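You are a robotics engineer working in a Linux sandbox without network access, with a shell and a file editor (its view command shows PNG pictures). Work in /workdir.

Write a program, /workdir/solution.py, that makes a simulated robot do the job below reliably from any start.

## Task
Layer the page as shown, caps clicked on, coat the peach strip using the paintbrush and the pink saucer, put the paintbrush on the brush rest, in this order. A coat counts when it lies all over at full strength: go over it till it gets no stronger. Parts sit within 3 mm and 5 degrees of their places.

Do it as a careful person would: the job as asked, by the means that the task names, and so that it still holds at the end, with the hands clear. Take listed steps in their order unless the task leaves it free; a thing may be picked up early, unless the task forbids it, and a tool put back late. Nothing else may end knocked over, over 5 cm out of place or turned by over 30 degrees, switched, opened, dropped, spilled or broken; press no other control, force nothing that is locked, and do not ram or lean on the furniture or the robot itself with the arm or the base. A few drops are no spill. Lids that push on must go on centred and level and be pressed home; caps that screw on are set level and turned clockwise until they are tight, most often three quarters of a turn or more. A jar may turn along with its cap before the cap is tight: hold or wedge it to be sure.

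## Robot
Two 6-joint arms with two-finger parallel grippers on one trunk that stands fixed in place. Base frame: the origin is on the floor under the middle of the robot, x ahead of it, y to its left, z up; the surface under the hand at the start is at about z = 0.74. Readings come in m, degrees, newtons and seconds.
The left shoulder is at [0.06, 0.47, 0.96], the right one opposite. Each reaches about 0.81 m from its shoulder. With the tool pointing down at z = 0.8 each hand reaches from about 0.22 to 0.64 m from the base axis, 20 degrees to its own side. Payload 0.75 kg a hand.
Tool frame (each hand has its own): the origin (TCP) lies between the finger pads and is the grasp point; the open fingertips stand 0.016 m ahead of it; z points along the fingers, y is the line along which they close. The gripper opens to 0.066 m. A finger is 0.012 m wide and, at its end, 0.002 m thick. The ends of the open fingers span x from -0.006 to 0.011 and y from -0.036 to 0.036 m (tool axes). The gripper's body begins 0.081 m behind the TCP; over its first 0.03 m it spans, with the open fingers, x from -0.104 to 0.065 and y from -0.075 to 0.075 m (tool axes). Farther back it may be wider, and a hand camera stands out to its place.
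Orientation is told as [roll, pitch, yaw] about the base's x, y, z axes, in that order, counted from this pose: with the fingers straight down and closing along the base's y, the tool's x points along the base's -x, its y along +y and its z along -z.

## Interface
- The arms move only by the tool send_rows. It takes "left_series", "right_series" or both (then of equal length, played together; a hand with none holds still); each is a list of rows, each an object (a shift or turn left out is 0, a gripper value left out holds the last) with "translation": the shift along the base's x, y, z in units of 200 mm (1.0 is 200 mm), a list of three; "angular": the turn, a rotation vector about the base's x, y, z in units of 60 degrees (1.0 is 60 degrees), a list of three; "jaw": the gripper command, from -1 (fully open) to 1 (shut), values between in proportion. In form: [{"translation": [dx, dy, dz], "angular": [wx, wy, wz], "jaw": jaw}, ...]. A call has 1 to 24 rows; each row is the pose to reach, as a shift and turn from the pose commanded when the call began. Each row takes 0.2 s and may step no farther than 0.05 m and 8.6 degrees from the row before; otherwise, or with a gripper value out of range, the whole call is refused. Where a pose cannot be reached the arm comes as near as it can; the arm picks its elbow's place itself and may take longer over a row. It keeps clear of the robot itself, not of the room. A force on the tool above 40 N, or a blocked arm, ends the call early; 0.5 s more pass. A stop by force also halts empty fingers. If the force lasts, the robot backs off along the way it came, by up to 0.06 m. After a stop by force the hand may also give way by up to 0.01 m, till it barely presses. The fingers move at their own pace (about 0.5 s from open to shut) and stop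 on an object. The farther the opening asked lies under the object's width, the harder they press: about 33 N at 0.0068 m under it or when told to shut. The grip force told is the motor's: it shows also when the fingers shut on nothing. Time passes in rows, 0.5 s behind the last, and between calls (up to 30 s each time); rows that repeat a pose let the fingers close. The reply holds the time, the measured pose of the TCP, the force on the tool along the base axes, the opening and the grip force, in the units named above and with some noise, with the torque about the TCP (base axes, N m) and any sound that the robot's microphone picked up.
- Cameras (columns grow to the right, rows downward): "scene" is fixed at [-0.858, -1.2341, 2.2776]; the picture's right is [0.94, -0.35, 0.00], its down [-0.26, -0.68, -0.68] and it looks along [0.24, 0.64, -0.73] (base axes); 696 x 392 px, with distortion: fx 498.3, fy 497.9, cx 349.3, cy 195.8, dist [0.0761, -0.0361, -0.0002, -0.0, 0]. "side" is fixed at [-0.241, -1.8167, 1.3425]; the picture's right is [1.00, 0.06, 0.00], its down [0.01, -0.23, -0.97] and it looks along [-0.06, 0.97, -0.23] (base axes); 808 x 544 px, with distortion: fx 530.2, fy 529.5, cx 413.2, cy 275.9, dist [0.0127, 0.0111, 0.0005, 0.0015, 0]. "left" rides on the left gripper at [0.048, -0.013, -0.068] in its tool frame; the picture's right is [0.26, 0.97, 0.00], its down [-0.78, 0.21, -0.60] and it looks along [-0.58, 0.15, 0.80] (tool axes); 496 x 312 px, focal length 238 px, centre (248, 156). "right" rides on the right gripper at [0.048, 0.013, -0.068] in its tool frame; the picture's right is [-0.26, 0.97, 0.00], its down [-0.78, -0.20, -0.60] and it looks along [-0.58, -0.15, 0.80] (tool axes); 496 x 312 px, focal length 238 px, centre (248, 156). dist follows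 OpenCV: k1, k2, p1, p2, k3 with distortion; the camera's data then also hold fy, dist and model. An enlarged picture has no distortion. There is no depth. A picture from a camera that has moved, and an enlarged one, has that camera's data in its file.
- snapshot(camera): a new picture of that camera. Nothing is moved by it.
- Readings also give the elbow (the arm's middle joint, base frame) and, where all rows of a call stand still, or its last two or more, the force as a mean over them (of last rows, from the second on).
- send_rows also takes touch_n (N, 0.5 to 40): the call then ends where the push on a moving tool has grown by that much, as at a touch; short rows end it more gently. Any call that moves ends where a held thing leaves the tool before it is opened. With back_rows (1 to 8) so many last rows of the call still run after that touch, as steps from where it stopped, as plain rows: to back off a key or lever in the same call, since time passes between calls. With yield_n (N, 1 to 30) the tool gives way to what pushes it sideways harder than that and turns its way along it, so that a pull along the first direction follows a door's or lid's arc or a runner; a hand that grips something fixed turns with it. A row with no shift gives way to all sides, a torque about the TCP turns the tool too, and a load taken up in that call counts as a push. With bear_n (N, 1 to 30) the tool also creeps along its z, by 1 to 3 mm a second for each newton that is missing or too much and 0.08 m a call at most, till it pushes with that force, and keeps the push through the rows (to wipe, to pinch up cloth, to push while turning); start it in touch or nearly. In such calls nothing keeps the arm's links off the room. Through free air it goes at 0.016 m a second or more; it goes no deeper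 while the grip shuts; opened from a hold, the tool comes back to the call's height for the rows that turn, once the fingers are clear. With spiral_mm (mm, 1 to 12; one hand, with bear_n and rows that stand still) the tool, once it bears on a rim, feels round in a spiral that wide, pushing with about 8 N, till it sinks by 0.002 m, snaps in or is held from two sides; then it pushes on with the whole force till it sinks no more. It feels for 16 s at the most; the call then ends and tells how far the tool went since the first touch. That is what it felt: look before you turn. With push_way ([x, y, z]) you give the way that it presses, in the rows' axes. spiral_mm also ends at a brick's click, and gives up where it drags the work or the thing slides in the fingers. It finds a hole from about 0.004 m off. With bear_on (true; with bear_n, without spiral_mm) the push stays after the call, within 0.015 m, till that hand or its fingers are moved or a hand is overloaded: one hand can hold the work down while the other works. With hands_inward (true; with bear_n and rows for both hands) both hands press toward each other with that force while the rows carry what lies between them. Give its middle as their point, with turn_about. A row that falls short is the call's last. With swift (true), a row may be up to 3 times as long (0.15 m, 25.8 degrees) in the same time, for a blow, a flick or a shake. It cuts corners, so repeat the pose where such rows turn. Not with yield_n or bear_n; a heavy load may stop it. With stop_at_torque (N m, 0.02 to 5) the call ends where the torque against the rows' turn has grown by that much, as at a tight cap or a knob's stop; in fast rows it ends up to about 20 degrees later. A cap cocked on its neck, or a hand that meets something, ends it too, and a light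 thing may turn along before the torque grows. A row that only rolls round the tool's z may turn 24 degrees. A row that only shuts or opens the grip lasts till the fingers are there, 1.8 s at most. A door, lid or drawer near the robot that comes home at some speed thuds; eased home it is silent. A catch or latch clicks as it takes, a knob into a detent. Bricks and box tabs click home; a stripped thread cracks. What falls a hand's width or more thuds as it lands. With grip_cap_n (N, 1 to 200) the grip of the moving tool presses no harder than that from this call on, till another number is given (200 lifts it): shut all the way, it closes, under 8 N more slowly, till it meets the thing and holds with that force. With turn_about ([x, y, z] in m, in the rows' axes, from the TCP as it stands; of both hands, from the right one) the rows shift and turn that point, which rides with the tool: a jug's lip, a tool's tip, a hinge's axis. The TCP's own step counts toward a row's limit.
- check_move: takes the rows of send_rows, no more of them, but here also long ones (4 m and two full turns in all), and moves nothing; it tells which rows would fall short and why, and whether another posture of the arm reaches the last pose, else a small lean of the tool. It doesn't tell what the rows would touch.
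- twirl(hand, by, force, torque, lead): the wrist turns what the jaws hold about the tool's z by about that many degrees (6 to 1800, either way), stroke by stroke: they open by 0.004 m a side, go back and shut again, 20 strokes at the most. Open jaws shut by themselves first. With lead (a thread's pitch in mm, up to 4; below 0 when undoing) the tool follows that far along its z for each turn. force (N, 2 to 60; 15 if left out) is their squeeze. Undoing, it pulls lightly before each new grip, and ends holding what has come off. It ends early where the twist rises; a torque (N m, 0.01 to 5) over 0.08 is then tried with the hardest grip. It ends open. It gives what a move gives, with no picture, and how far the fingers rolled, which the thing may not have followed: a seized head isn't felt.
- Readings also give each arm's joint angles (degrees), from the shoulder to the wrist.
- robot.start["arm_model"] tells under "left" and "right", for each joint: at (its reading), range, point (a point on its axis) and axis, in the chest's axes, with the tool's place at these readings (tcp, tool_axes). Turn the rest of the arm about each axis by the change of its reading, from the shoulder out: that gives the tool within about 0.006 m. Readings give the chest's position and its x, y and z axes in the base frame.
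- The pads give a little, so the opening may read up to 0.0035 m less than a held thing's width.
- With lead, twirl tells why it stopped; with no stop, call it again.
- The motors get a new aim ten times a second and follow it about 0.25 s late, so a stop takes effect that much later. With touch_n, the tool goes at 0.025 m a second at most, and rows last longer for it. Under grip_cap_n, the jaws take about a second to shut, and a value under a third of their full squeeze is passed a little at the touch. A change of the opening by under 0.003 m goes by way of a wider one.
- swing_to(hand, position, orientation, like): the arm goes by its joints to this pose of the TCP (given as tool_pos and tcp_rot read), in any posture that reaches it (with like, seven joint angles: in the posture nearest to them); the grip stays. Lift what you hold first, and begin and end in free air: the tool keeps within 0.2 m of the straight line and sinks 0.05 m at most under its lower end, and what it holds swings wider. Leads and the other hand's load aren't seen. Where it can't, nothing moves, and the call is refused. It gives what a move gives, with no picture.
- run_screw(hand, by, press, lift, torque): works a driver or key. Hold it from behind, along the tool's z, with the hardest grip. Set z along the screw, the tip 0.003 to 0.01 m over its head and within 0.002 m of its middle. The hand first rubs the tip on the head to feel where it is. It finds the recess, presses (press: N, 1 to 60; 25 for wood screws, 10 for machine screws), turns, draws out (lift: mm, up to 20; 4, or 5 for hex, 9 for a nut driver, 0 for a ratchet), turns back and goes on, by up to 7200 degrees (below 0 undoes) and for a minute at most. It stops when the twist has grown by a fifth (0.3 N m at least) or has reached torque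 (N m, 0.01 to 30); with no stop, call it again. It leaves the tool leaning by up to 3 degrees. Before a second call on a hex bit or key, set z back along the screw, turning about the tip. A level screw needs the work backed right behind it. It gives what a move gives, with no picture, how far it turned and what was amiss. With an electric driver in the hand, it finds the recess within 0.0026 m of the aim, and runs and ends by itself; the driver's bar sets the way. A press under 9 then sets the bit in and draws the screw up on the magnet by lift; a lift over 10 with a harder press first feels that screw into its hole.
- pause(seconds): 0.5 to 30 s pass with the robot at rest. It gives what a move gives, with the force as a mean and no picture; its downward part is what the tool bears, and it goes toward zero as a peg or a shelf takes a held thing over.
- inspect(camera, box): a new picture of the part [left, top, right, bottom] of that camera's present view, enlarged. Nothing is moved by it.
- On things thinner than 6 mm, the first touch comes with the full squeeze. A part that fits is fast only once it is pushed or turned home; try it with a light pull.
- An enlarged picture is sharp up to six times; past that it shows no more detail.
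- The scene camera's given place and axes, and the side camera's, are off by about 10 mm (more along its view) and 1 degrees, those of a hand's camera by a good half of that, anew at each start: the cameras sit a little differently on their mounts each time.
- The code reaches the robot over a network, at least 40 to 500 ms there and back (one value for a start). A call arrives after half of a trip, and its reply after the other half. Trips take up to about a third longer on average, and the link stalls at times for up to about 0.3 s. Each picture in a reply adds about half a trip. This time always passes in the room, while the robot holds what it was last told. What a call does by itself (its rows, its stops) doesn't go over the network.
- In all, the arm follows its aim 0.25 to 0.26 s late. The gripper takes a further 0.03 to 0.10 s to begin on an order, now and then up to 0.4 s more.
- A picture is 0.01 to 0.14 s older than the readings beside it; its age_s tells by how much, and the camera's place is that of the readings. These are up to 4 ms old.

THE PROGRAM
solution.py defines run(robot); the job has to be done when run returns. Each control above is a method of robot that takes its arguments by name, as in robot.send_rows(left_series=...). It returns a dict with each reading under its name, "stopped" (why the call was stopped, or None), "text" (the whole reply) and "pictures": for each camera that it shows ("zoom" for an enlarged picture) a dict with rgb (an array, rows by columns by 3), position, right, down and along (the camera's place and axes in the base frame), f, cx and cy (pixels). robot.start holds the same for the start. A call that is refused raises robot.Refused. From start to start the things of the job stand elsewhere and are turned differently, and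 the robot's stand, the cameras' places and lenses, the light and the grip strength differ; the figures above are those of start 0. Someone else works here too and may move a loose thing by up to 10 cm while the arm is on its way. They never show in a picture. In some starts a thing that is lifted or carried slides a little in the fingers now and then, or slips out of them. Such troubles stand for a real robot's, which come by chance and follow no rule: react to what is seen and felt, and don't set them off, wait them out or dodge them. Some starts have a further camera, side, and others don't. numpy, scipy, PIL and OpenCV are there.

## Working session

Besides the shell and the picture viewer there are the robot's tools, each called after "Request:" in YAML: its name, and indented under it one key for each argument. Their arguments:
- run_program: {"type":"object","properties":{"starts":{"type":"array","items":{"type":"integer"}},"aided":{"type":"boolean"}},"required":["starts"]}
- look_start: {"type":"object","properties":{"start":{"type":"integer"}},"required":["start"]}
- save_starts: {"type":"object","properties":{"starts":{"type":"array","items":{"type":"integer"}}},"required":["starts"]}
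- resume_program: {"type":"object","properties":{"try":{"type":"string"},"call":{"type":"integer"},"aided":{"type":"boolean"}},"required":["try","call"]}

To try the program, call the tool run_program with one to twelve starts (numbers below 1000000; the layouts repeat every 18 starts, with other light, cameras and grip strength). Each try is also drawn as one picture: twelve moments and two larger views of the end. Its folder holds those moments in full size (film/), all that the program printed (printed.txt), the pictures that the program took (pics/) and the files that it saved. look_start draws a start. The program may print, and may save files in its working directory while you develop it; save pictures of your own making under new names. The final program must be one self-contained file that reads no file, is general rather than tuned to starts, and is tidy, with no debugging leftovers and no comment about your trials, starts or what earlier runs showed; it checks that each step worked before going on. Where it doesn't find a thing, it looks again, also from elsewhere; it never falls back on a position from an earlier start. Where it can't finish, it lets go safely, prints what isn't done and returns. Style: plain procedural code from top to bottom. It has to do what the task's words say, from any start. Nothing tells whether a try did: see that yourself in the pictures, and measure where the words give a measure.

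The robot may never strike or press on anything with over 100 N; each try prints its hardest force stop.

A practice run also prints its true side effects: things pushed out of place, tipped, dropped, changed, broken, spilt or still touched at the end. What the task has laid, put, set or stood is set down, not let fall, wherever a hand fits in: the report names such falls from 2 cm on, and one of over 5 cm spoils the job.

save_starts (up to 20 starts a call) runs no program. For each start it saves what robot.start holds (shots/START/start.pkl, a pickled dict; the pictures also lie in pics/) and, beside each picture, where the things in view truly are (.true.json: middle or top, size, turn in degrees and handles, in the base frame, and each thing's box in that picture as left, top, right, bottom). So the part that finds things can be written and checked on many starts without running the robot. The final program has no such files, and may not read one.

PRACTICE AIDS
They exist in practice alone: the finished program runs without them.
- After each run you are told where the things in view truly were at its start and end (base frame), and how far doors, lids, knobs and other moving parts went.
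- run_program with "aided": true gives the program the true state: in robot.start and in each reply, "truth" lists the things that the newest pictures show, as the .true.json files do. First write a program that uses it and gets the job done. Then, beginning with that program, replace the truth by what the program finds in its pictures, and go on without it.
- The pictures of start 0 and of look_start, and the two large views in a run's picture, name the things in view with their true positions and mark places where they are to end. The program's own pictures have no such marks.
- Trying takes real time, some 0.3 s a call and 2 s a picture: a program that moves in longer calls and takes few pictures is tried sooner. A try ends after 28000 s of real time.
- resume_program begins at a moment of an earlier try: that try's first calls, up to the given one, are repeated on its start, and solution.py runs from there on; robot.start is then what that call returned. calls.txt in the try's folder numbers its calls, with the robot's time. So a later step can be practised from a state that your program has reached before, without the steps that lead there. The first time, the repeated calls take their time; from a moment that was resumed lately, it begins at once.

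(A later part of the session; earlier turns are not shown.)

View /workdir/view/a.png

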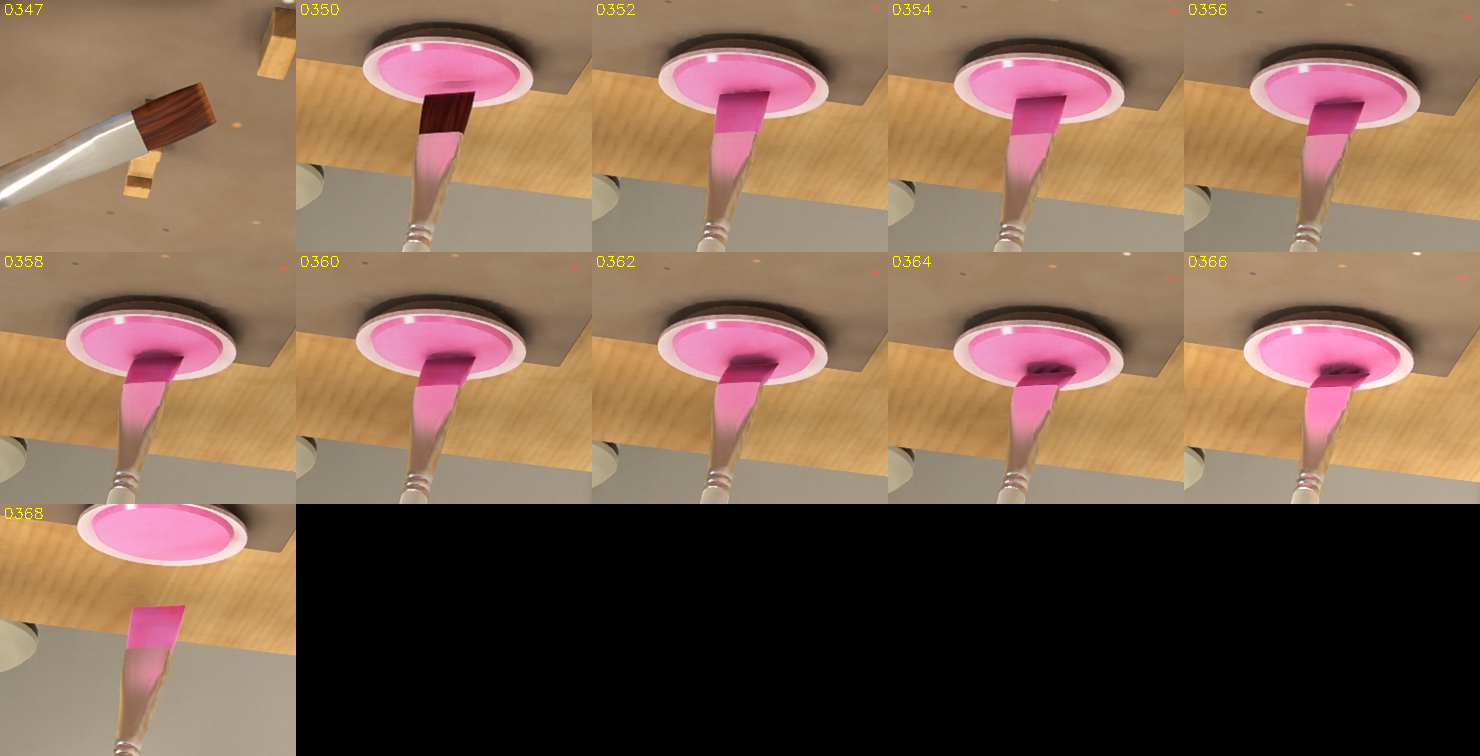

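```bash
cd /workdir; wc -l src/*; cat dev/mk.sh; cat src/10_* src/15_* src/20_*
```

```text
  113 src/10_geometry.py
  130 src/15_things.py
  267 src/20_arm.py
  198 src/30_vision.py
  130 src/40_calibration.py
  197 src/50_find.py
  133 src/60_handling.py
   69 src/70_strips.py
  148 src/80_caps.py
  119 src/85_brush.py
  152 src/87_paint.py
   62 src/90_job.py
 1718 total
#!/bin/bash
# mk.sh [experiment] : assemble solution.py
cd /workdir; if [ -z "$1" ]; then cat src/*.py > solution.py; else cat src/*.py dev/hooks.py dev/$1.py > solution.py; fi; python3 -c "import ast;ast.parse(open('solution.py').read())"
"""Layer the journal page, cap its posts, coat the peach strip and lay the brush on its rest.

Places are kept in the board's frame: its origin lies on the table under the middle of the page,
x runs along the strips, away from the robot, and z up. Each arm finds this frame, and the errors
of its own joints and camera, by fitting known outlines to the pictures of its hand camera.
"""
import re
from itertools import product

import cv2
import numpy as np
from scipy.ndimage import map_coordinates, maximum_filter1d, uniform_filter1d
from scipy.spatial.transform import Rotation

MM = 0.001
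DEG = np.pi / 180
UP = np.array([0.0, 0.0, 1.0])


class Record:
    """Named values."""

    def __init__(self, **values):
        vars(self).update(values)


class Trouble(Exception):
    """A step can't be done."""


class Setback(Exception):
    """A step has gone wrong and is to be begun again."""


world = Record()


# ---------------------------------------------------------------- geometry

def rx(a):
    return np.array([[1, 0, 0], [0, np.cos(a), -np.sin(a)], [0, np.sin(a), np.cos(a)]])


def ry(a):
    return np.array([[np.cos(a), 0, np.sin(a)], [0, 1, 0], [-np.sin(a), 0, np.cos(a)]])


def rz(a):
    return np.array([[np.cos(a), -np.sin(a), 0], [np.sin(a), np.cos(a), 0], [0, 0, 1]])


def turn(vector):
    return cv2.Rodrigues(np.array(vector, float))[0]


def turn_vector(rotation):
    return Rotation.from_matrix(rotation).as_rotvec()


def pose(place=(0, 0, 0), rotation=np.eye(3)):
    result = np.eye(4)
    result[:3, :3], result[:3, 3] = rotation, place
    return result


def inverse(frame):
    return np.linalg.inv(frame)


def carry(frame, points):
    return np.asarray(points) @ frame[:3, :3].T + frame[:3, 3]


def shifted(frame, by):
    return pose(frame[:3, 3] + by, frame[:3, :3])


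def nudge(six):
    return pose(six[:3], turn(six[3:]))


def difference(a, b):
    """The shift and turn from pose a to pose b, in a's axes."""
    step = inverse(a) @ b
    return np.r_[step[:3, 3], turn_vector(step[:3, :3])]


def between(a, b, step, step_turn):
    """Poses on the straight way from a (left out) to b."""
    shift, vector = b[:3, 3] - a[:3, 3], turn_vector(b[:3, :3] @ a[:3, :3].T)
    count = int(max(norm(shift) / step, norm(vector) / step_turn)) + 1
    return [pose(a[:3, 3] + shift * t, turn(vector * t) @ a[:3, :3]) for t in np.arange(1, count + 1) / count]


def norm(vectors):
    return np.linalg.norm(vectors, axis=-1)


def spread(shift_mm, turn_deg):
    """Uncertainty of a pose, as six numbers."""
    return np.r_[np.ones(3) * shift_mm * MM, np.ones(3) * turn_deg * DEG]


def bearing(vector):
    return np.arctan2(vector[1], vector[0])


def tilt(frame):
    return np.arccos(np.clip(frame[2, 2], -1, 1))


def wrap(angle, period=2 * np.pi):
    return (angle + period / 2) % period - period / 2


# ---------------------------------------------------------------- the things

def block(size, spacing=0.02):
    """Points on the top and bottom of a box that stands on its origin."""
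    xs, ys = (np.linspace(-side / 2, side / 2, 2 + int(side / spacing)) for side in size[:2])
    return np.array([(x, y, z) for x in xs for y in ys for z in (0, size[2])])


def turned(profile, sides=24):
    """Points of a round thing, from pairs of radius and height in mm."""
    angles = np.arange(sides) * 2 * np.pi / sides
    return np.array([(r * np.cos(a), r * np.sin(a), z) for r, z in profile for a in angles]) * MM


def rod(sections):
    """Points of a thing along x, from its sections: place, half width and half height in mm."""
    angles = np.arange(12) * np.pi / 6
    return np.array([(x, wide * np.cos(a), high * np.sin(a)) for x, wide, high in sections for a in angles]) * MM


def body(kind, frame, points, **more):
    return Record(kind=kind, pose=frame, points=points, lost=False, **more)


BOARD_TOP, PAGE_TOP, LAYER = 0.009, 0.021, 0.004
POST_X, POST_Y, POST_FREE = 0.086, 0.040, 0.008
STRIP_LENGTH = 0.2
STRIP_WIDTH = {"blue": 0.056, "black": 0.036, "peach": 0.058}
WIDTH = {"cap": 0.014, "brush": 0.0105, **STRIP_WIDTH}
NAMES = {"brush": "paintbrush", "saucer": "saucer", "cap": "cap", **{kind: kind + " strip" for kind in STRIP_WIDTH}}
SUPPLY = (("blue", -0.15), ("blue", 0.225), ("black", 0.305), ("black", 0.375), ("peach", 0.138))
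LAYERS = (("blue", (-POST_Y, POST_Y)), ("black", (-POST_Y, POST_Y)), ("peach", (0.0,)))
POSTS = ((1, 1, 2), (1, -1, 2), (-1, 1, 2), (-1, -1, 2), (1, 0, 3), (-1, 0, 3))
CAP = turned(((6.9, -6), (6.9, 4.8), (1, 7.4)))
HANDLE = rod([(x, r, r) for x, r in ((-96, 3.5), (-80, 4.4), (-60, 5.3), (-40, 5.9), (-20, 6.3), (0, 6.5), (20, 6.4), (45, 5.7))])
FERRULE = rod(((58, 5.8, 5), (82, 9.4, 2.9), (95.5, 10.5, 2.3)))
BRISTLES = rod(((96, 10.5, 2.2), (105, 11.7, 2.2), (118, 11.8, 0.5)))
BRUSH = np.vstack([HANDLE, FERRULE, BRISTLES])
BRUSH_TIP = np.array([0.118, 0, 0])
ON_REST, ON_SUPPORTS = pose([-0.024, -0.235, 0.030]), pose([-0.008, SUPPLY[0][1], 0.0265])
SAUCER = turned(((34, -6), (40, 6.5)))
POOL = turned(((33.6, 2.7),), 36)
PARTS = {"brush": (("handle", HANDLE), ("ferrule", FERRULE), ("bristles", BRISTLES)), "saucer": (("paint", POOL),)}
LEAFLET_FOOT, LEAFLET_SLOPE, LEAFLET_SIDE, LEAFLET_TOP = 0.18, 2.0, 0.36, 0.28

FINGER_TIP = np.array([[-1.2, 0, 16], [-1.2, 2, 16], [8.4, 0, 16], [8.4, 1.6, 16]]) * MM
FINGER_WAIST = np.array([[-11.4, 2.8, -12], [-11.4, 12, -12], [13.9, 2.8, -12], [13.9, 14.1, -12]]) * MM
FINGER_ROOT = np.array([[-21, 4, -36], [-21, 24, -36], [19.5, 4, -36], [19.5, 25, -36],
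                        [-28, 4, -56], [-28, 27, -56], [26, 4, -56], [26, 27, -56]]) * MM
PAD_MIDDLE = 3.6 * MM
HAND_BODY = np.vstack([block((0.169, 0.15, 0.03)) + [-0.0195, 0, -0.111], block((0.13, 0.11, 0.06)) + [0, 0, -0.2],
                       block((0.02, 0.05, 0.02)) + [0.048, 0, -0.081]])

CELL, CORNER, CELLS = 0.002, np.array([-0.5, -0.9]), np.array([550, 900])
ROOMS = np.array([0, 2, 4, 6, 10, 14]) * MM


def lay_out_board():
    world.board = body("board", pose(), block((0.3, 0.84, BOARD_TOP), 0.08))
    world.page = body("page", pose([0, -0.0015, PAGE_TOP]), block((0.21, 0.143, 0), 0.05))
    world.strips = [body(kind, pose([0, y, PAGE_TOP]), block((STRIP_LENGTH, STRIP_WIDTH[kind], LAYER)))
                    for kind, y in SUPPLY]
    world.posts = [body("post", pose([x * POST_X, y * POST_Y, PAGE_TOP + layers * LAYER]),
                        turned(((2.5, 0), (2.5, 6), (1.2, 8)), 12), cap=None) for x, y, layers in POSTS]
    boxes = [((0, 0), (0.232, 0.168, PAGE_TOP))]
    boxes += [((x, y), (0.01, STRIP_WIDTH[kind] - 0.02, PAGE_TOP)) for kind, y in SUPPLY for x in (-0.052, 0.052)]
    boxes += [((x, ON_REST[1, 3] + y), (0.011, wide, high)) for x in (-0.07, 0.02)
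              for y, wide, high in ((0, 0.04, 0.025), (-0.016, 0.008, 0.033), (0.016, 0.008, 0.033))]
    world.fixtures = [body("block", pose([x, y, 0]), block(size, 1)) for (x, y), size in boxes]
    world.caps, world.brush, world.saucer = [], body("brush", ON_REST, BRUSH), body("saucer", ON_REST, SAUCER)
    world.brush.lost = world.saucer.lost = True


def things():
    known = [world.board, *world.fixtures, *world.posts, *world.strips, *world.caps, world.brush, world.saucer]
    return [thing for thing in known if not thing.lost]


def solids(*without):
    return [thing for thing in things() if thing.kind in ("board", "block", *STRIP_WIDTH) and thing not in without]


def finger_points(width, side, *parts):
    return (np.vstack(parts) + [0, width / 2, 0]) * [1, side, 1]


def hand_points(width):
    """Points all over the hand; those far from the fingertips stand out by a margin."""
    sections = np.vstack([np.linspace(FINGER_TIP, FINGER_WAIST, 9), np.linspace(FINGER_WAIST, FINGER_ROOT[:4], 4)[1:],
                          FINGER_ROOT[None, 4:]])
    finger = np.concatenate([sections, (sections[:, :2] + sections[:, 2:]) / 2], axis=1).reshape(-1, 3)
    return np.vstack([finger_points(width, -1, finger), finger_points(width, 1, finger), HAND_BODY + [0, 0, 4 * MM]])


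def cells(points):
    return np.clip(np.round((np.asarray(points)[..., :2] - CORNER) / CELL), 0, CELLS - 1).astype(np.int32)


def relief(*without, more=()):
    """Maps of how high things stand over the table, with the things widened by each of ROOMS."""
    parts = []
    for thing in [*things(), *more]:
        if thing not in without:
            points, along = carry(thing.pose, thing.points), thing.points[:, 0]
            cuts = np.unique(along) if thing.kind in ("brush", *STRIP_WIDTH) else (-1, 1)
            parts += [points[(along >= a) & (along <= b)] for a, b in zip(cuts, cuts[1:])]
    heights = np.zeros(CELLS, np.float32)
    for part in sorted(parts, key=lambda part: part[:, 2].max()):
        cv2.fillConvexPoly(heights, cv2.convexHull(cells(part)[:, ::-1].copy()), float(part[:, 2].max()))
    xs, ys = (CORNER[i] + CELL * np.arange(CELLS[i]) for i in (0, 1))
    leaflet = np.outer(np.clip((xs - LEAFLET_FOOT) * LEAFLET_SLOPE, 0, LEAFLET_TOP), abs(ys) < LEAFLET_SIDE)
    heights = np.maximum(heights, leaflet, dtype=np.float32)
    discs = [cv2.getStructuringElement(cv2.MORPH_ELLIPSE, (2 * round(r / CELL) + 1,) * 2) for r in ROOMS]
    return np.array([cv2.dilate(heights, disc) for disc in discs])


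def height_at(heights, points):
    at = cells(points)
    return heights[..., at[..., 0], at[..., 1]]


def height_over(heights, points):
    return points[..., 2] - height_at(heights, points)


def room(heights, points):
    """How far these points could shift sideways without meeting anything; negative where they already do."""
    return ROOMS[(height_over(heights, points) > 0).all(-1)].max(initial=-1)

# ---------------------------------------------------------------- the arms

TABLE_HEIGHT = 0.74
DOWN = np.diag([-1.0, 1.0, -1.0])
FLANGE = np.array([[0.0, 0, 1], [0, 1, 0], [-1, 0, 0]])
UPPER_ARM, FOREARM, HAND = np.hypot(0.3, 0.06), 0.3, 0.1998
LONGEST = 0.597
ELBOW_BEND = np.arctan2(0.06, 0.3)
JOINT_LOW = np.array([-170, -98, 15, -160, 14, -168]) * DEG
JOINT_HIGH = np.array([170, 69, 170, 160, 120, 168]) * DEG
FRICTION = np.array([0.14, 0.8, 0.3, 0.15, 0.2, 0.2]) * DEG
AT_REST = np.array([0, 0.4, 0, 0, 0, 0])
STIFFNESS = np.array([55, 240, 260, 45, 100, 10])
WIDEST = 0.066
HEADROOM, LOOSE_HEIGHT, HOVER = 0.012, 0.036, 0.035
TRUNK_FRONT, TRUNK_TOP = 0.18, 0.835
HEIGHT_WEIGHT = 0.55
TOUCH = 9


def hand_pose(place, yaw=0.0, pitch=0.0):
    """Fingers down, closing across the heading yaw, and leaning toward that heading by pitch."""
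    return pose(place, rz(yaw) @ ry(-pitch) @ DOWN)


def forward(side, q):
    """The tool's pose as seen from the shoulder."""
    base = rz(side * q[0])
    forearm = base @ ry(q[1] + q[2] - np.pi / 2)
    tool = forearm @ rx(side * q[3]) @ ry(q[4]) @ rx(side * q[5]) @ FLANGE
    return pose(base @ ry(q[1]) @ [0.06, 0, 0.3] + forearm[:, 0] * FOREARM + tool[:, 2] * HAND, tool)


def backward(side, tool):
    """Joint angles for a pose as seen from the shoulder; out of reach, the elbow comes out straight."""
    wrist = tool[:3, 3] - HAND * tool[:3, 2]
    bend = np.arccos(np.clip((wrist @ wrist - UPPER_ARM ** 2 - FOREARM ** 2) / (2 * UPPER_ARM * FOREARM), -1, 1))
    swing = np.arctan2(wrist[1], wrist[0])
    lean = np.arctan2(np.hypot(*wrist[:2]), wrist[2]) - ELBOW_BEND
    lean -= np.arctan2(FOREARM * np.sin(bend), UPPER_ARM + FOREARM * np.cos(bend))
    rest = (rz(swing) @ ry(lean + bend + ELBOW_BEND - np.pi / 2)).T @ tool[:3, :3] @ FLANGE.T
    return np.array([side * swing, lean, bend + ELBOW_BEND, side * np.arctan2(rest[1, 0], -rest[2, 0]),
                     np.arccos(np.clip(rest[0, 0], -1, 1)), side * np.arctan2(rest[0, 1], rest[0, 2])])


def levers(side, q):
    """How the tool shifts and turns with each joint; one row to a joint."""
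    tool = forward(side, q)
    moved = [forward(side, q + step) for step in np.eye(6) * 1e-4]
    return np.array([np.r_[m[:3, 3] - tool[:3, 3], turn_vector(m[:3, :3] @ tool[:3, :3].T)] for m in moved]) / 1e-4


def make_arm(name, side):
    along = np.array([-0.5762, -0.153 * side, 0.8029])
    right = np.array([-0.2561 * side, 0.9667, -0.0015])
    axes = Rotation.from_matrix(np.array([right, np.cross(along, right), along]).T).as_matrix()
    told_mount = pose([0.0475, 0.0128 * side, -0.0679 - 0.0003 * side], axes)
    base = np.array([0.06, -0.47 * side, 0.96])
    return Record(name=name, side=side, base=base, told_mount=told_mount, mount=told_mount,
                  offsets=np.zeros(6), shoulder=base - TABLE_HEIGHT * UP, sightings=[], command=None,
                  seen_mount=None, jaw=WIDEST, focal=238.0, held=None, grip=None)


def told_pose(arm):
    angles = world.reply[arm.name + "_tcp_rot"]
    return pose(world.reply[arm.name + "_tool_pos"], Rotation.from_euler("xyz", angles, degrees=True).as_matrix() @ DOWN)


def told_joints(arm):
    return backward(arm.side, shifted(told_pose(arm), -arm.base))


def tool_at(arm, q):
    """Where the tool truly is at these joint readings."""
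    return shifted(forward(arm.side, q + arm.offsets), arm.shoulder)


def joints_for(arm, tool):
    return backward(arm.side, shifted(tool, -arm.shoulder)) - arm.offsets


def where(arm):
    return tool_at(arm, told_joints(arm))


def opening(arm):
    return world.reply[arm.name + "_gripper_width"]


def push(arm):
    """The upward force on the tool."""
    return world.reply[arm.name + "_ft_force"][2]


def note(reply):
    """Keep the newest readings, and all sounds in their order."""
    world.reply = reply
    world.sounds += re.findall(r"\w+", " ".join(re.findall(r"^heard: (.*)", reply["text"], re.MULTILINE)))


def slack(arm, tool):
    """How far the joints are from their limits at this pose; negative where it can't be reached."""
    q = joints_for(arm, tool)
    wrist = norm(tool[:3, 3] - HAND * tool[:3, 2] - arm.shoulder)
    spare = min((q - JOINT_LOW).min(), (JOINT_HIGH - q).min(), (LONGEST - wrist) * 10)
    if spare > 0:
        hand = carry(shifted(forward(arm.side, q), arm.base), HAND_BODY)
        spare = min(spare, 15 * np.maximum(hand[:, 0] - TRUNK_FRONT, hand[:, 2] - TRUNK_TOP).min())
    return spare


def command_for(arm, q, way=0):
    """The command that brings the joints to q against their sag and their friction, moving that way."""
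    upper, fore = np.sin(q[1] + ELBOW_BEND), np.sin(q[1] + q[2])
    sag = np.array([0, -0.6 * upper - 0.85 * fore, -0.5 * fore, 0, -0.15, 0]) * DEG
    return shifted(forward(arm.side, q + sag + way * FRICTION), arm.base)


def swing(arm, q):
    """Go to these joint readings by an absolute move, after which the command is known exactly."""
    arm.command = command_for(arm, q)
    angles = Rotation.from_matrix(arm.command[:3, :3] @ DOWN).as_euler("xyz", degrees=True)
    try:
        note(world.robot.swing_to(hand=arm.name, position=arm.command[:3, 3].tolist(), orientation=angles.tolist(),
                                  like=np.insert(q / DEG, 2, 0).tolist()))
    except world.robot.Refused:
        arm.command = told_pose(arm)


def send(arm, commands, **options):
    """Play these commands as rows. A row that the arm falls short of is passed over."""
    shortfalls = 0
    while commands:
        rows = []
        for command in commands:
            rows += between(rows[-1] if rows else arm.command, command, 0.048, 8.3 * DEG)
        series = [{"translation": ((row[:3, 3] - arm.command[:3, 3]) / 0.2).tolist(),
                   "angular": (turn_vector(row[:3, :3] @ arm.command[:3, :3].T) / (60 * DEG)).tolist(),
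                   "jaw": 1 - 2 * arm.jaw / WIDEST} for row in rows[:24]]
        note(world.robot.send_rows(**{arm.name + "_series": series}, **options))
        stopped, short = world.reply["stopped"], re.search(r"out of reach.*?rows? (\d+)", world.reply["text"])
        arm.command, commands = rows[len(series) - 1], rows[int(short[1]) if short else 24:]
        if stopped or short:
            swing(arm, told_joints(arm))
        if arm.held and opening(arm) < WIDTH[arm.held.kind] - 0.007:
            arm.held.pose, arm.held.lost, arm.held = where(arm) @ inverse(arm.grip), True, None
            raise Setback("something has slipped from the fingers")
        shortfalls += bool(short)
        if stopped or shortfalls > 6:
            raise Setback(stopped or "the arm falls short")


def follow(arm, path, **options):
    """Run through these joint readings, one to a row, and come to rest at the last."""
    commands, last, way = [], told_joints(arm), np.zeros(6)
    for q in path:
        way = np.where(abs(q - last) > 0.02 * DEG, np.sign(q - last), way)
        commands.append(command_for(arm, q, way))
        last = q
    send(arm, commands + [commands[-1], command_for(arm, last, AT_REST)], **options)


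def move(arm, *goals, step=0.03, **options):
    """Move the tool through these poses along straight lines."""
    path, last = [], where(arm)
    for goal in goals:
        path += [joints_for(arm, tool) for tool in between(last, goal, step, 6 * DEG)]
        last = goal
    follow(arm, path, **options)


def laden_hand(arm):
    """Points all over the hand and what it holds, in the tool's frame."""
    points = hand_points(max(arm.jaw, opening(arm)))
    return np.vstack([points, carry(inverse(arm.grip), arm.held.points)]) if arm.held else points


def travel(arm, goal, step=0.035):
    """Go to goal just above all that stands in the way, turning the joints evenly."""
    heights, points = relief(arm.held)[-1].clip(LOOSE_HEIGHT) * bool(arm.sightings), laden_hand(arm)

    def lift(tool):
        return max(0, HEADROOM - height_over(heights, carry(tool, points)).min())

    start = where(arm)
    first, last = (joints_for(arm, within_reach(arm, shifted(end, lift(end) * UP))) for end in (start, goal))
    count = int(abs(last - first) @ [0.8, 0.8, 0.6, 0.4, 0.4, 0.2] / 0.008) + 2
    tools = [tool_at(arm, q) for q in np.linspace(first, last, count)]
    lifts = uniform_filter1d(maximum_filter1d([lift(tool) for tool in tools], 13), 7)
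    tools = [within_reach(arm, shifted(tool, by * UP)) for tool, by in zip(tools, lifts)]
    path = between(start, tools[0], step, 6 * DEG) + tools[:1] * int(tools[0][2, 3] > start[2, 3] + 5 * MM)
    for tool in tools[1:-1]:
        gap = difference(path[-1], tool)
        if norm(gap[:3]) > 0.8 * step or norm(gap[3:]) > 6 * DEG:
            path.append(tool)
    path += tools[-1:] * int(tools[-1][2, 3] > goal[2, 3] + 5 * MM) + tools[-1:] + between(tools[-1], goal, step, 6 * DEG)
    follow(arm, [joints_for(arm, tool) for tool in path])


def within_reach(arm, tool):
    """The pose, drawn toward the shoulder if the arm is too short for it."""
    wrist = tool[:3, 3] - HAND * tool[:3, 2] - arm.shoulder
    most = np.sqrt(max(LONGEST ** 2 - wrist[2] ** 2, 0.01))
    return shifted(tool, wrist * [1, 1, 0] * min(0, most / norm(wrist[:2]) - 1))


def park(arm):
    rest = hand_pose(arm.shoulder + [0.24, 0.02 * arm.side, 0.02])
    if norm(where(arm)[:3, 3] - rest[:3, 3]) > 0.03:
        travel(arm, rest)


def make_way(arm):
    """Send the other arm home, unless it watches this one paint."""
    if arm.held is not world.brush:
        park(world.left if arm is world.right else world.right)


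def off_by(arm, goal, points):
    """How far these points of the tool are from their places, sideways or (counting less) in height."""
    gaps = carry(goal, points) - carry(where(arm), points)
    return max(norm(gaps[:, :2]).max(), abs(gaps[:, 2]).max() * HEIGHT_WEIGHT)


def settle(arm, goal, within=0.8 * MM, points=((0, 0, 0),), tries=6):
    """Edge toward goal till these points of the tool are that near. Returns how near they are.

    The joint that lifts the upper arm sticks, so the others do the fine work. A touch ends it.
    """
    def misses(q):
        tool = tool_at(arm, q)
        return np.r_[((carry(goal, points) - carry(tool, points)) * [1, 1, HEIGHT_WEIGHT]).ravel(), difference(tool, goal)[3:] * 0.03]

    first = None
    for _ in range(tries):
        if off_by(arm, goal, points) < within or push(arm) > TOUCH:
            break
        q = told_joints(arm)
        if abs(joints_for(arm, goal) - q)[1] > 0.6 * DEG:
            move(arm, goal)
            first = None
            continue
        if first is None:
            first, change, way = backward(arm.side, shifted(arm.command, -arm.base)), np.zeros(6), np.zeros(6)
        slopes = np.array([misses(q) - misses(q + step) for step in np.diag([1, 0, 1, 1, 1, 1]) * 1e-4]).T / 1e-4
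        step = np.linalg.solve(slopes.T @ slopes + np.eye(6) * 0.03 ** 2, slopes.T @ misses(q))
        moving = abs(step) * norm(slopes.T) > 0.15 * MM
        change += moving * (step + 0.6 * FRICTION * (np.sign(step) - way))
        way = np.where(moving, np.sign(step), way)
        change[1] = -np.clip(change[2] + change[4], -0.6 * DEG, 0.6 * DEG)
        send(arm, [shifted(forward(arm.side, first + change), arm.base)])
    return off_by(arm, goal, points)


def press(arm, goal, force):
    """Go down to goal and push straight down there with about that force."""
    q = joints_for(arm, goal)
    down = -levers(arm.side, q)[:, 2]
    send(arm, [command_for(arm, q + down * force / STIFFNESS, np.sign(down) * (abs(down) > 0.05))] * 4)


def set_jaw(arm, width, force=None):
    arm.jaw = float(np.clip(width, 0, WIDEST))
    send(arm, [arm.command], **({"grip_cap_n": force} if force else {}))
    return opening(arm)
```

```bash
cd /workdir; cat src/30_* src/40_*
```

```text
# ---------------------------------------------------------------- pictures

CUES = {"page": (0, 0, 0.7), "board": (-0.8, -0.8, 1.0), "blue": (-0.8, 0, 0.8), "peach": (0.9, 0, -0.35),
        "black": (0, -0.3, -0.7), "finger": (-0.4, -0.4, -0.2),
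        "handle": (0.1, 0, 0.6), "ferrule": (0.1, 0, 0.6), "paint": (0.4, -1.0, 0.6), "bristles": (0.5, -1.0, 0.5)}


def view_of(arm, picture):
    axes = Rotation.from_matrix(np.array([picture["right"], picture["down"], picture["along"]]).T).as_matrix()
    told = pose(picture["position"], axes) @ inverse(arm.told_mount)
    rgb = cv2.GaussianBlur(picture["rgb"].astype(np.float32), (0, 0), 0.7)
    view = Record(arm=arm, rgb=rgb, f=picture["f"], centre=np.array([picture["cx"], picture["cy"]]) - 0.5,
                  q=backward(arm.side, shifted(told, -arm.base)), width=opening(arm), cues={})
    return place_view(view)


def place_view(view):
    """Work out where the camera was, and what its own fingers hide."""
    view.tool = tool_at(view.arm, view.q)
    view.eye = view.tool @ view.arm.mount
    if view.arm.held:
        view.arm.held.pose = view.tool @ inverse(view.arm.grip)
    hidden = np.zeros(view.rgb.shape[:2], np.uint8)
    for side in (-1, 1):
        for parts in ((FINGER_TIP, FINGER_WAIST), (FINGER_WAIST, FINGER_ROOT)):
            fill(hidden, view, carry(view.tool, finger_points(view.width, side, *parts)))
    view.fingers = cv2.dilate(hidden, np.ones((7, 7))) > 0
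    return view


def look(arm, at=None, span=0.1):
    """A picture of the hand's camera; with at, one enlarged to show that span around that place."""
    if at is None:
        reply = world.robot.snapshot(camera=arm.name)
    else:
        seen = carry(inverse(where(arm) @ arm.mount), at)
        half = np.clip(arm.focal * span / seen[2], 84, 496) / 2 * np.array([1, 312 / 496])
        middle = np.clip(arm.focal * seen[:2] / seen[2] + [248, 156], half, [496, 312] - half)
        reply = world.robot.inspect(camera=arm.name, box=[int(v) for v in np.r_[middle - half, middle + half]])
    return view_of(arm, next(iter(reply["pictures"].values())))


def project(view, points):
    seen = carry(inverse(view.eye), points)
    return view.f * seen[..., :2] / np.maximum(seen[..., 2:], MM) + view.centre


def depth(view, points):
    return (np.asarray(points) - view.eye[:3, 3]) @ view.eye[:3, 2]


def in_picture(view, pixels, margin=1):
    return ((pixels >= margin) & (pixels <= np.array(view.rgb.shape[1::-1]) - 1 - margin)).all(-1)


def sample(image, pixels, order=1):
    return map_coordinates(image, [pixels[..., 1], pixels[..., 0]], order=order, mode="nearest")


def fill(mask, view, points):
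    points = points[depth(view, points) > 0.008]
    if len(points) > 2:
        cv2.fillConvexPoly(mask, cv2.convexHull(project(view, points).round().astype(np.int32)), 1)
    return mask


def from_above(view, xs, ys, height):
    """The picture spread on a level grid (rows along x), and where it shows that level."""
    grid = np.dstack([*np.meshgrid(xs, ys, indexing="ij"), np.full((len(xs), len(ys)), height)])
    pixels = project(view, grid).astype(np.float32)
    shown = in_picture(view, pixels) & (depth(view, grid) > 0.02) & ~sample(view.fingers, pixels, 0)
    return cv2.remap(view.rgb, pixels[..., 0], pixels[..., 1], cv2.INTER_LINEAR), shown


def brassiness(rgb):
    return (rgb[..., 1] - rgb[..., 2]) / (rgb[..., 1] + 12)


def cue(view, kind):
    """A picture in which things of that kind are brighter than what is around them."""
    if kind not in view.cues:
        if kind in ("handle", "ferrule"):
            view.cues[kind] = 0.7 * view.rgb.min(-1)
        elif kind == "bristles":
            view.cues[kind] = 150 * view.rgb @ np.float32(CUES[kind]) / (view.rgb[..., 1] + 30)
        elif kind in CUES:
            view.cues[kind] = view.rgb @ np.float32(CUES[kind])
        else:
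            view.cues[kind] = 100 * brassiness(view.rgb).clip(0.1, 0.52)
    return view.cues[kind]


def outline(view, points, spacing):
    """Points along the silhouette of a convex thing, with their pixels and outward normals."""
    points = points[depth(view, points) > 0.015]
    if len(points) < 4:
        return np.zeros((0, 3)), np.zeros((0, 2)), np.zeros((0, 2))
    ring = cv2.convexHull(project(view, points).astype(np.float32), returnPoints=False)[:, 0]
    corners = points[np.r_[ring, ring[0]]]
    pixels, depths = project(view, corners), depth(view, corners)
    sides = np.diff(pixels, axis=0)
    run = np.r_[0, np.cumsum(norm(sides))]
    at = np.arange(spacing / 2, run[-1], spacing)
    i = np.searchsorted(run, at) - 1
    t = ((at - run[i]) / norm(sides)[i])[:, None]
    deep = t * depths[i, None] / (t * depths[i, None] + (1 - t) * depths[i + 1, None])
    found = pixels[i] + t * sides[i]
    keep = in_picture(view, found, 3)
    normals = sides[i, ::-1] * [1, -1] / norm(sides)[i, None]
    return (corners[i] + deep * (corners[i + 1] - corners[i]))[keep], found[keep], normals[keep]


def behind(view, points, things):
    """Which of these points lie behind the box around one of the things."""
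    hidden = np.zeros(len(points), bool)
    for thing in things:
        into = inverse(thing.pose)
        eye = carry(into, view.eye[:3, 3])
        rays = carry(into, points) - eye + 1e-9
        bounds = np.array([thing.points.min(0) - [MM, MM, 0], thing.points.max(0) + [MM, MM, 0]])
        cuts = (bounds[:, None] - eye) / rays
        enter, leave = cuts.min(0).max(1), cuts.max(0).min(1)
        hidden |= (enter < leave) & (enter < 1 - 0.7 * MM / norm(rays)) & (leave > 0)
    return hidden


def trace(view, thing, frame, reach, covers):
    """Seek the thing's edges within reach (pixels) of its silhouette at that pose.

    Returns the silhouette's points, the pixels found for them, their normals and all points that were sought.
    """
    points, pixels, normals = outline(view, carry(frame, thing.points), 4)
    if thing.kind == "finger":
        free = carry(inverse(frame), points)[:, 2] > FINGER_WAIST[0, 2] + 2 * MM
    else:
        back = carry(thing.pose @ inverse(frame), points)
        free = ~sample(view.fingers, pixels, 0) & ~behind(view, back, [c for c in covers if c is not thing])
    if thing in world.strips:
        rise = thing.points[:, 2].max() - carry(inverse(frame), points)[:, 2:]
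        free &= ((pixels - project(view, points + rise * frame[:3, 2])) * normals).sum(1) < 1
    points, pixels, normals = points[free], pixels[free], normals[free]
    steps = np.arange(-reach - 1, reach + 1.1, 0.5)
    across = sample(cue(view, thing.kind), pixels[:, None] + steps[:, None] * normals[:, None])
    across = np.maximum.accumulate(across[:, ::-1], axis=1)[:, ::-1]
    if thing.kind not in CUES and reach < 6:
        across = np.minimum(across, across[:, -1:] + 22)
    drop = across[:, :-2] - across[:, 2:]
    best = drop.argmax(1) if len(drop) else np.zeros(0, int)
    i = np.flatnonzero((best > 0) & (best < drop.shape[1] - 1) & (drop.max(1, initial=0) > (4 if thing.kind in CUES else 1.5)))
    before, peak, after = (drop[i, best[i] + k] for k in (-1, 0, 1))
    out = steps[best[i] + 1] + 0.25 * (before - after) / (before - 2 * peak + after - 1e-6)
    return points[i], pixels[i] + out[:, None] * normals[i], normals[i], points


def align(pairs, frame, doubt, reach, covers=()):
    """Move things as one, about frame and within doubt, till their outlines fit; pairs holds (view, thing).

    Returns the move, its information matrix, and the edge points sought and those that fit, with their count and share.
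    """
    moved = np.eye(4)
    for reach in [reach] + [r for r in (30, 20, 13, 9, 6, 4, 3, 2) if r <= reach]:
        traces = [(view, *trace(view, thing, moved @ thing.pose, reach, covers)) for view, thing in pairs]
        traces = [(view, carry(inverse(moved), points), *rest) for view, points, *rest in traces]
        for _ in range(4):
            misses, slopes, now = [], [], moved @ frame
            for view, points, pixels, normals, _ in traces:
                points = carry(moved, points)
                shown = project(view, points)
                inward = -((shown - view.centre) * normals).sum(1, keepdims=True)
                pull = np.hstack([view.f * normals, inward]) / depth(view, points)[:, None]
                pull = pull @ view.eye[:3, :3].T @ now[:3, :3]
                misses.append(((pixels - shown) * normals).sum(1))
                slopes.append(np.hstack([pull, np.cross(carry(inverse(now), points), pull)]))
            misses, slopes = np.concatenate(misses), np.vstack(slopes)
            weights = 1 / (1 + (misses / (0.3 + reach / 6)) ** 2)
            information = slopes.T @ (slopes * weights[:, None])
            step = np.linalg.solve(information + np.diag(doubt ** -2),
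                                   slopes.T @ (weights * misses) - difference(frame, now) / doubt ** 2)
            moved = now @ nudge(step) @ inverse(frame)
    fitting = carry(moved, np.vstack([found[1] for found in traces]))[abs(misses) < 1]
    sought = np.vstack([found[-1] for found in traces])
    return Record(moved=moved, information=information, fitting=fitting, sought=sought,
                  count=len(fitting), share=len(fitting) / max(1, len(sought)))


def locate(views, thing, frame, doubt, reach, about=None):
    """Fit one thing to the views, from that pose on. The result also holds its pose and whether it is seen there."""
    parts = [body(kind, frame, points) for kind, points in PARTS.get(thing.kind, [(thing.kind, thing.points)])]
    pairs = [(view, part) for view in views for part in parts]
    fit = align(pairs, frame if about is None else about, doubt, reach, solids(thing))
    fit.pose, fit.seen = fit.moved @ frame, fit.count > 15 and fit.share > (0.35 if thing is world.right.held is world.brush else 0.45)
    if thing.kind in STRIP_WIDTH:
        fitting, sought = (sum(abs(carry(inverse(fit.pose), points)[:, 0]) > STRIP_LENGTH / 2 - 0.3 * MM)
                           for points in (fit.fitting, fit.sought))
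        fit.seen = fit.seen and fitting > 0.35 * sought
    return fit

# ---------------------------------------------------------------- calibration

TOUR = {"left": ((-0.14, 0.25, 0.20, 0, -10), (-0.13, 0.10, 0.13, 35, 5), (-0.07, 0.14, 0.13, -50, 15),
                 (0.0, 0.04, 0.22, -25, 0), (-0.08, 0.02, 0.12, -45, 30), (-0.14, 0.02, 0.2, -15, -15)),
        "right": ((-0.13, -0.05, 0.22, 10, -12), (-0.13, -0.06, 0.11, -20, 5), (-0.07, -0.07, 0.12, 50, 25),
                  (0.08, -0.12, 0.2, 25, -10), (0.02, -0.26, 0.2, 80, -20), (0.08, -0.38, 0.22, 0, -20),
                  (-0.13, -0.42, 0.22, 0, -20), (-0.17, -0.47, 0.18, 60, -25), (-0.13, -0.24, 0.22, 0, -20))}


def find_board(view):
    """Match the pattern of page and strips to the view. Returns the move from where it was expected."""
    cell = 0.005
    xs, ys = np.arange(-0.4, 0.9, cell), np.arange(-0.9, 0.9, cell)
    top, shown = from_above(view, xs, ys, PAGE_TOP)
    red, green, blue = cv2.split(cv2.blur(top, (3, 3)))
    level = np.median(green[shown]) if shown.any() else 128
    classes = np.dstack([blue - red > 8, (blue > level) & (abs(red - blue) < 0.16 * red),
                         (green < level) & (red > blue) & (red < 1.75 * blue)])
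    classes = ((classes - 0.4) * shown[..., None]).astype(np.float32)
    best = (-np.inf, None)
    for yaw in np.arange(-18, 19, 3) * DEG:
        pattern = np.zeros((110, 190, 3), np.float32)
        layers = [(world.board, (0, 0, 0.4)), (world.page, (0, 1, 0))]
        for thing, weight in layers + [(s, (2 * (s.kind == "blue"), 0, 0)) for s in world.strips]:
            cells = carry(pose(rotation=rz(yaw)) @ thing.pose, thing.points)[:, 1::-1] / cell + [95, 55]
            cv2.fillConvexPoly(pattern, cv2.convexHull(cells.round().astype(np.int32)), weight)
        _, score, _, (column, row) = cv2.minMaxLoc(cv2.matchTemplate(classes, pattern, cv2.TM_CCORR))
        if score > best[0]:
            best = (score, pose([xs[row + 55], ys[column + 95], 0], rz(yaw)))
    return best[1]


def landmarks():
    loose = (world.left.held, world.right.held)
    return [world.board, world.page] + [s for s in world.strips if s.kind != "black" and not s.lost and s not in loose]


def sight(view, reach=6, doubt=spread(3, 1), least=60):
    """Find the camera's true pose from the landmarks, and calibrate the arm anew with it."""
    fit = align([(view, thing) for thing in landmarks()], view.eye, doubt, reach, [world.board, world.page, *world.strips])
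    if fit.count < least or fit.share < 0.35:
        return False
    unsure = np.linalg.inv(fit.information / 4 + np.diag(doubt ** -2))
    view.arm.sightings.append((view.q, inverse(fit.moved) @ view.eye, unsure))
    calibrate(view.arm)
    place_view(view)
    return True


def calibrate(arm):
    """Fit the joints' offsets, the shoulder's place and the camera's mount to all sightings, the newest above all."""
    weights = [np.linalg.inv(np.linalg.cholesky(unsure + np.diag(spread(0.5, 0.12) ** 2)))
               for _, _, unsure in arm.sightings[:-1]]
    weights.append(np.linalg.inv(np.linalg.cholesky(arm.sightings[-1][2] + np.diag(spread(0.15, 0.06) ** 2))))
    height = arm.base[2] - TABLE_HEIGHT

    seen_mount, mount_weight = arm.seen_mount

    def misses(x):
        mount = seen_mount @ nudge(x[9:])
        found = [weight @ difference(eye, shifted(forward(arm.side, q + x[:6]), x[6:9]) @ mount)
                 for (q, eye, _), weight in zip(arm.sightings, weights)]
        return np.r_[np.concatenate(found), x[:6] / (3 * DEG), (x[8] - height) / 0.005, mount_weight @ x[9:]]

    x, trust = np.r_[arm.offsets, arm.shoulder, difference(seen_mount, arm.mount)], np.ones(6 * len(weights) + 13)
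    for _ in range(6):
        now = misses(x)
        slopes = np.array([misses(x + step) - now for step in np.eye(len(x)) * 1e-5]).T / 1e-5
        step = np.linalg.lstsq(slopes * trust[:, None], -now * trust, rcond=None)[0]
        x = x + step
        trust[:-13] = np.repeat((1 + (misses(x)[:-13].reshape(-1, 6) ** 2).sum(1) / 20) ** -0.5, 6)
        if abs(step).max() < 1e-4 and trust.min() > 0.7:
            break
    arm.offsets, arm.shoulder, arm.mount = x[:6], x[6:9], seen_mount @ nudge(x[9:])


def fit_mount(arm, views):
    """Find where the camera sits on the hand from the outlines of the fingers at several openings."""
    best = None
    for shift in np.vstack([np.zeros(3), np.eye(3), -np.eye(3)]) * 8 * MM:
        arm.mount = shifted(arm.told_mount, shift)
        pairs = [(place_view(view), body("finger", view.tool, finger_points(view.width, side, FINGER_TIP, FINGER_WAIST)))
                 for view in views for side in (-1, 1)]
        fit = align(pairs, views[0].eye, spread(8, 0.7), 30)
        if best is None or fit.count > best[0].count:
            best = (fit, inverse(views[0].tool) @ inverse(fit.moved) @ views[0].eye)
        if fit.share > 0.85:
            break
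    fit, arm.mount = best
    arm.seen_mount = (arm.mount, np.linalg.cholesky(fit.information + np.diag(spread(8, 0.7) ** -2)).T)
    return fit.share > 0.7


def find_self(arm, view):
    """A sighting for an arm that isn't calibrated yet."""
    if arm.sightings and sight(view, 13, spread(20, 3), 80):
        return True
    view.eye = inverse(find_board(view)) @ view.eye
    return sight(view, 13, spread(30, 6), 100)


def tour(arm):
    """Views of this arm's half of the table, from several sides."""
    make_way(arm)
    arm.jaw, views = arm.jaw if arm.held else WIDEST, []
    for x, y, z, yaw, pitch in TOUR[arm.name]:
        travel(arm, within_reach(arm, hand_pose([x, y, z], yaw * DEG, pitch * DEG)))
        views.append(look(arm))
        find_self(arm, views[-1])
    return [place_view(view) for view in views]


def calibrate_arm(arm):
    """Find the board and the arm's own errors. Returns the views taken on the way."""
    make_way(arm)
    for ahead, across in ((0.27, 0.42), (0.33, 0.42), (0.27, 0.28), (0.33, 0.55), (0.22, 0.5)):
        travel(arm, hand_pose(arm.shoulder + [ahead, across * arm.side, 0.0]))
        views = []
        for width in (0.012, 0.038, WIDEST):
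            set_jaw(arm, width)
            views.append(look(arm))
        if fit_mount(arm, views) and find_self(arm, place_view(views[-1])):
            break
    else:
        raise Trouble("the %s camera doesn't find the board" % arm.name)
    views = views[-1:] + tour(arm)
    if len(arm.sightings) < 4:
        raise Trouble("the %s camera loses sight of the board" % arm.name)
    return [place_view(view) for view in views]
```

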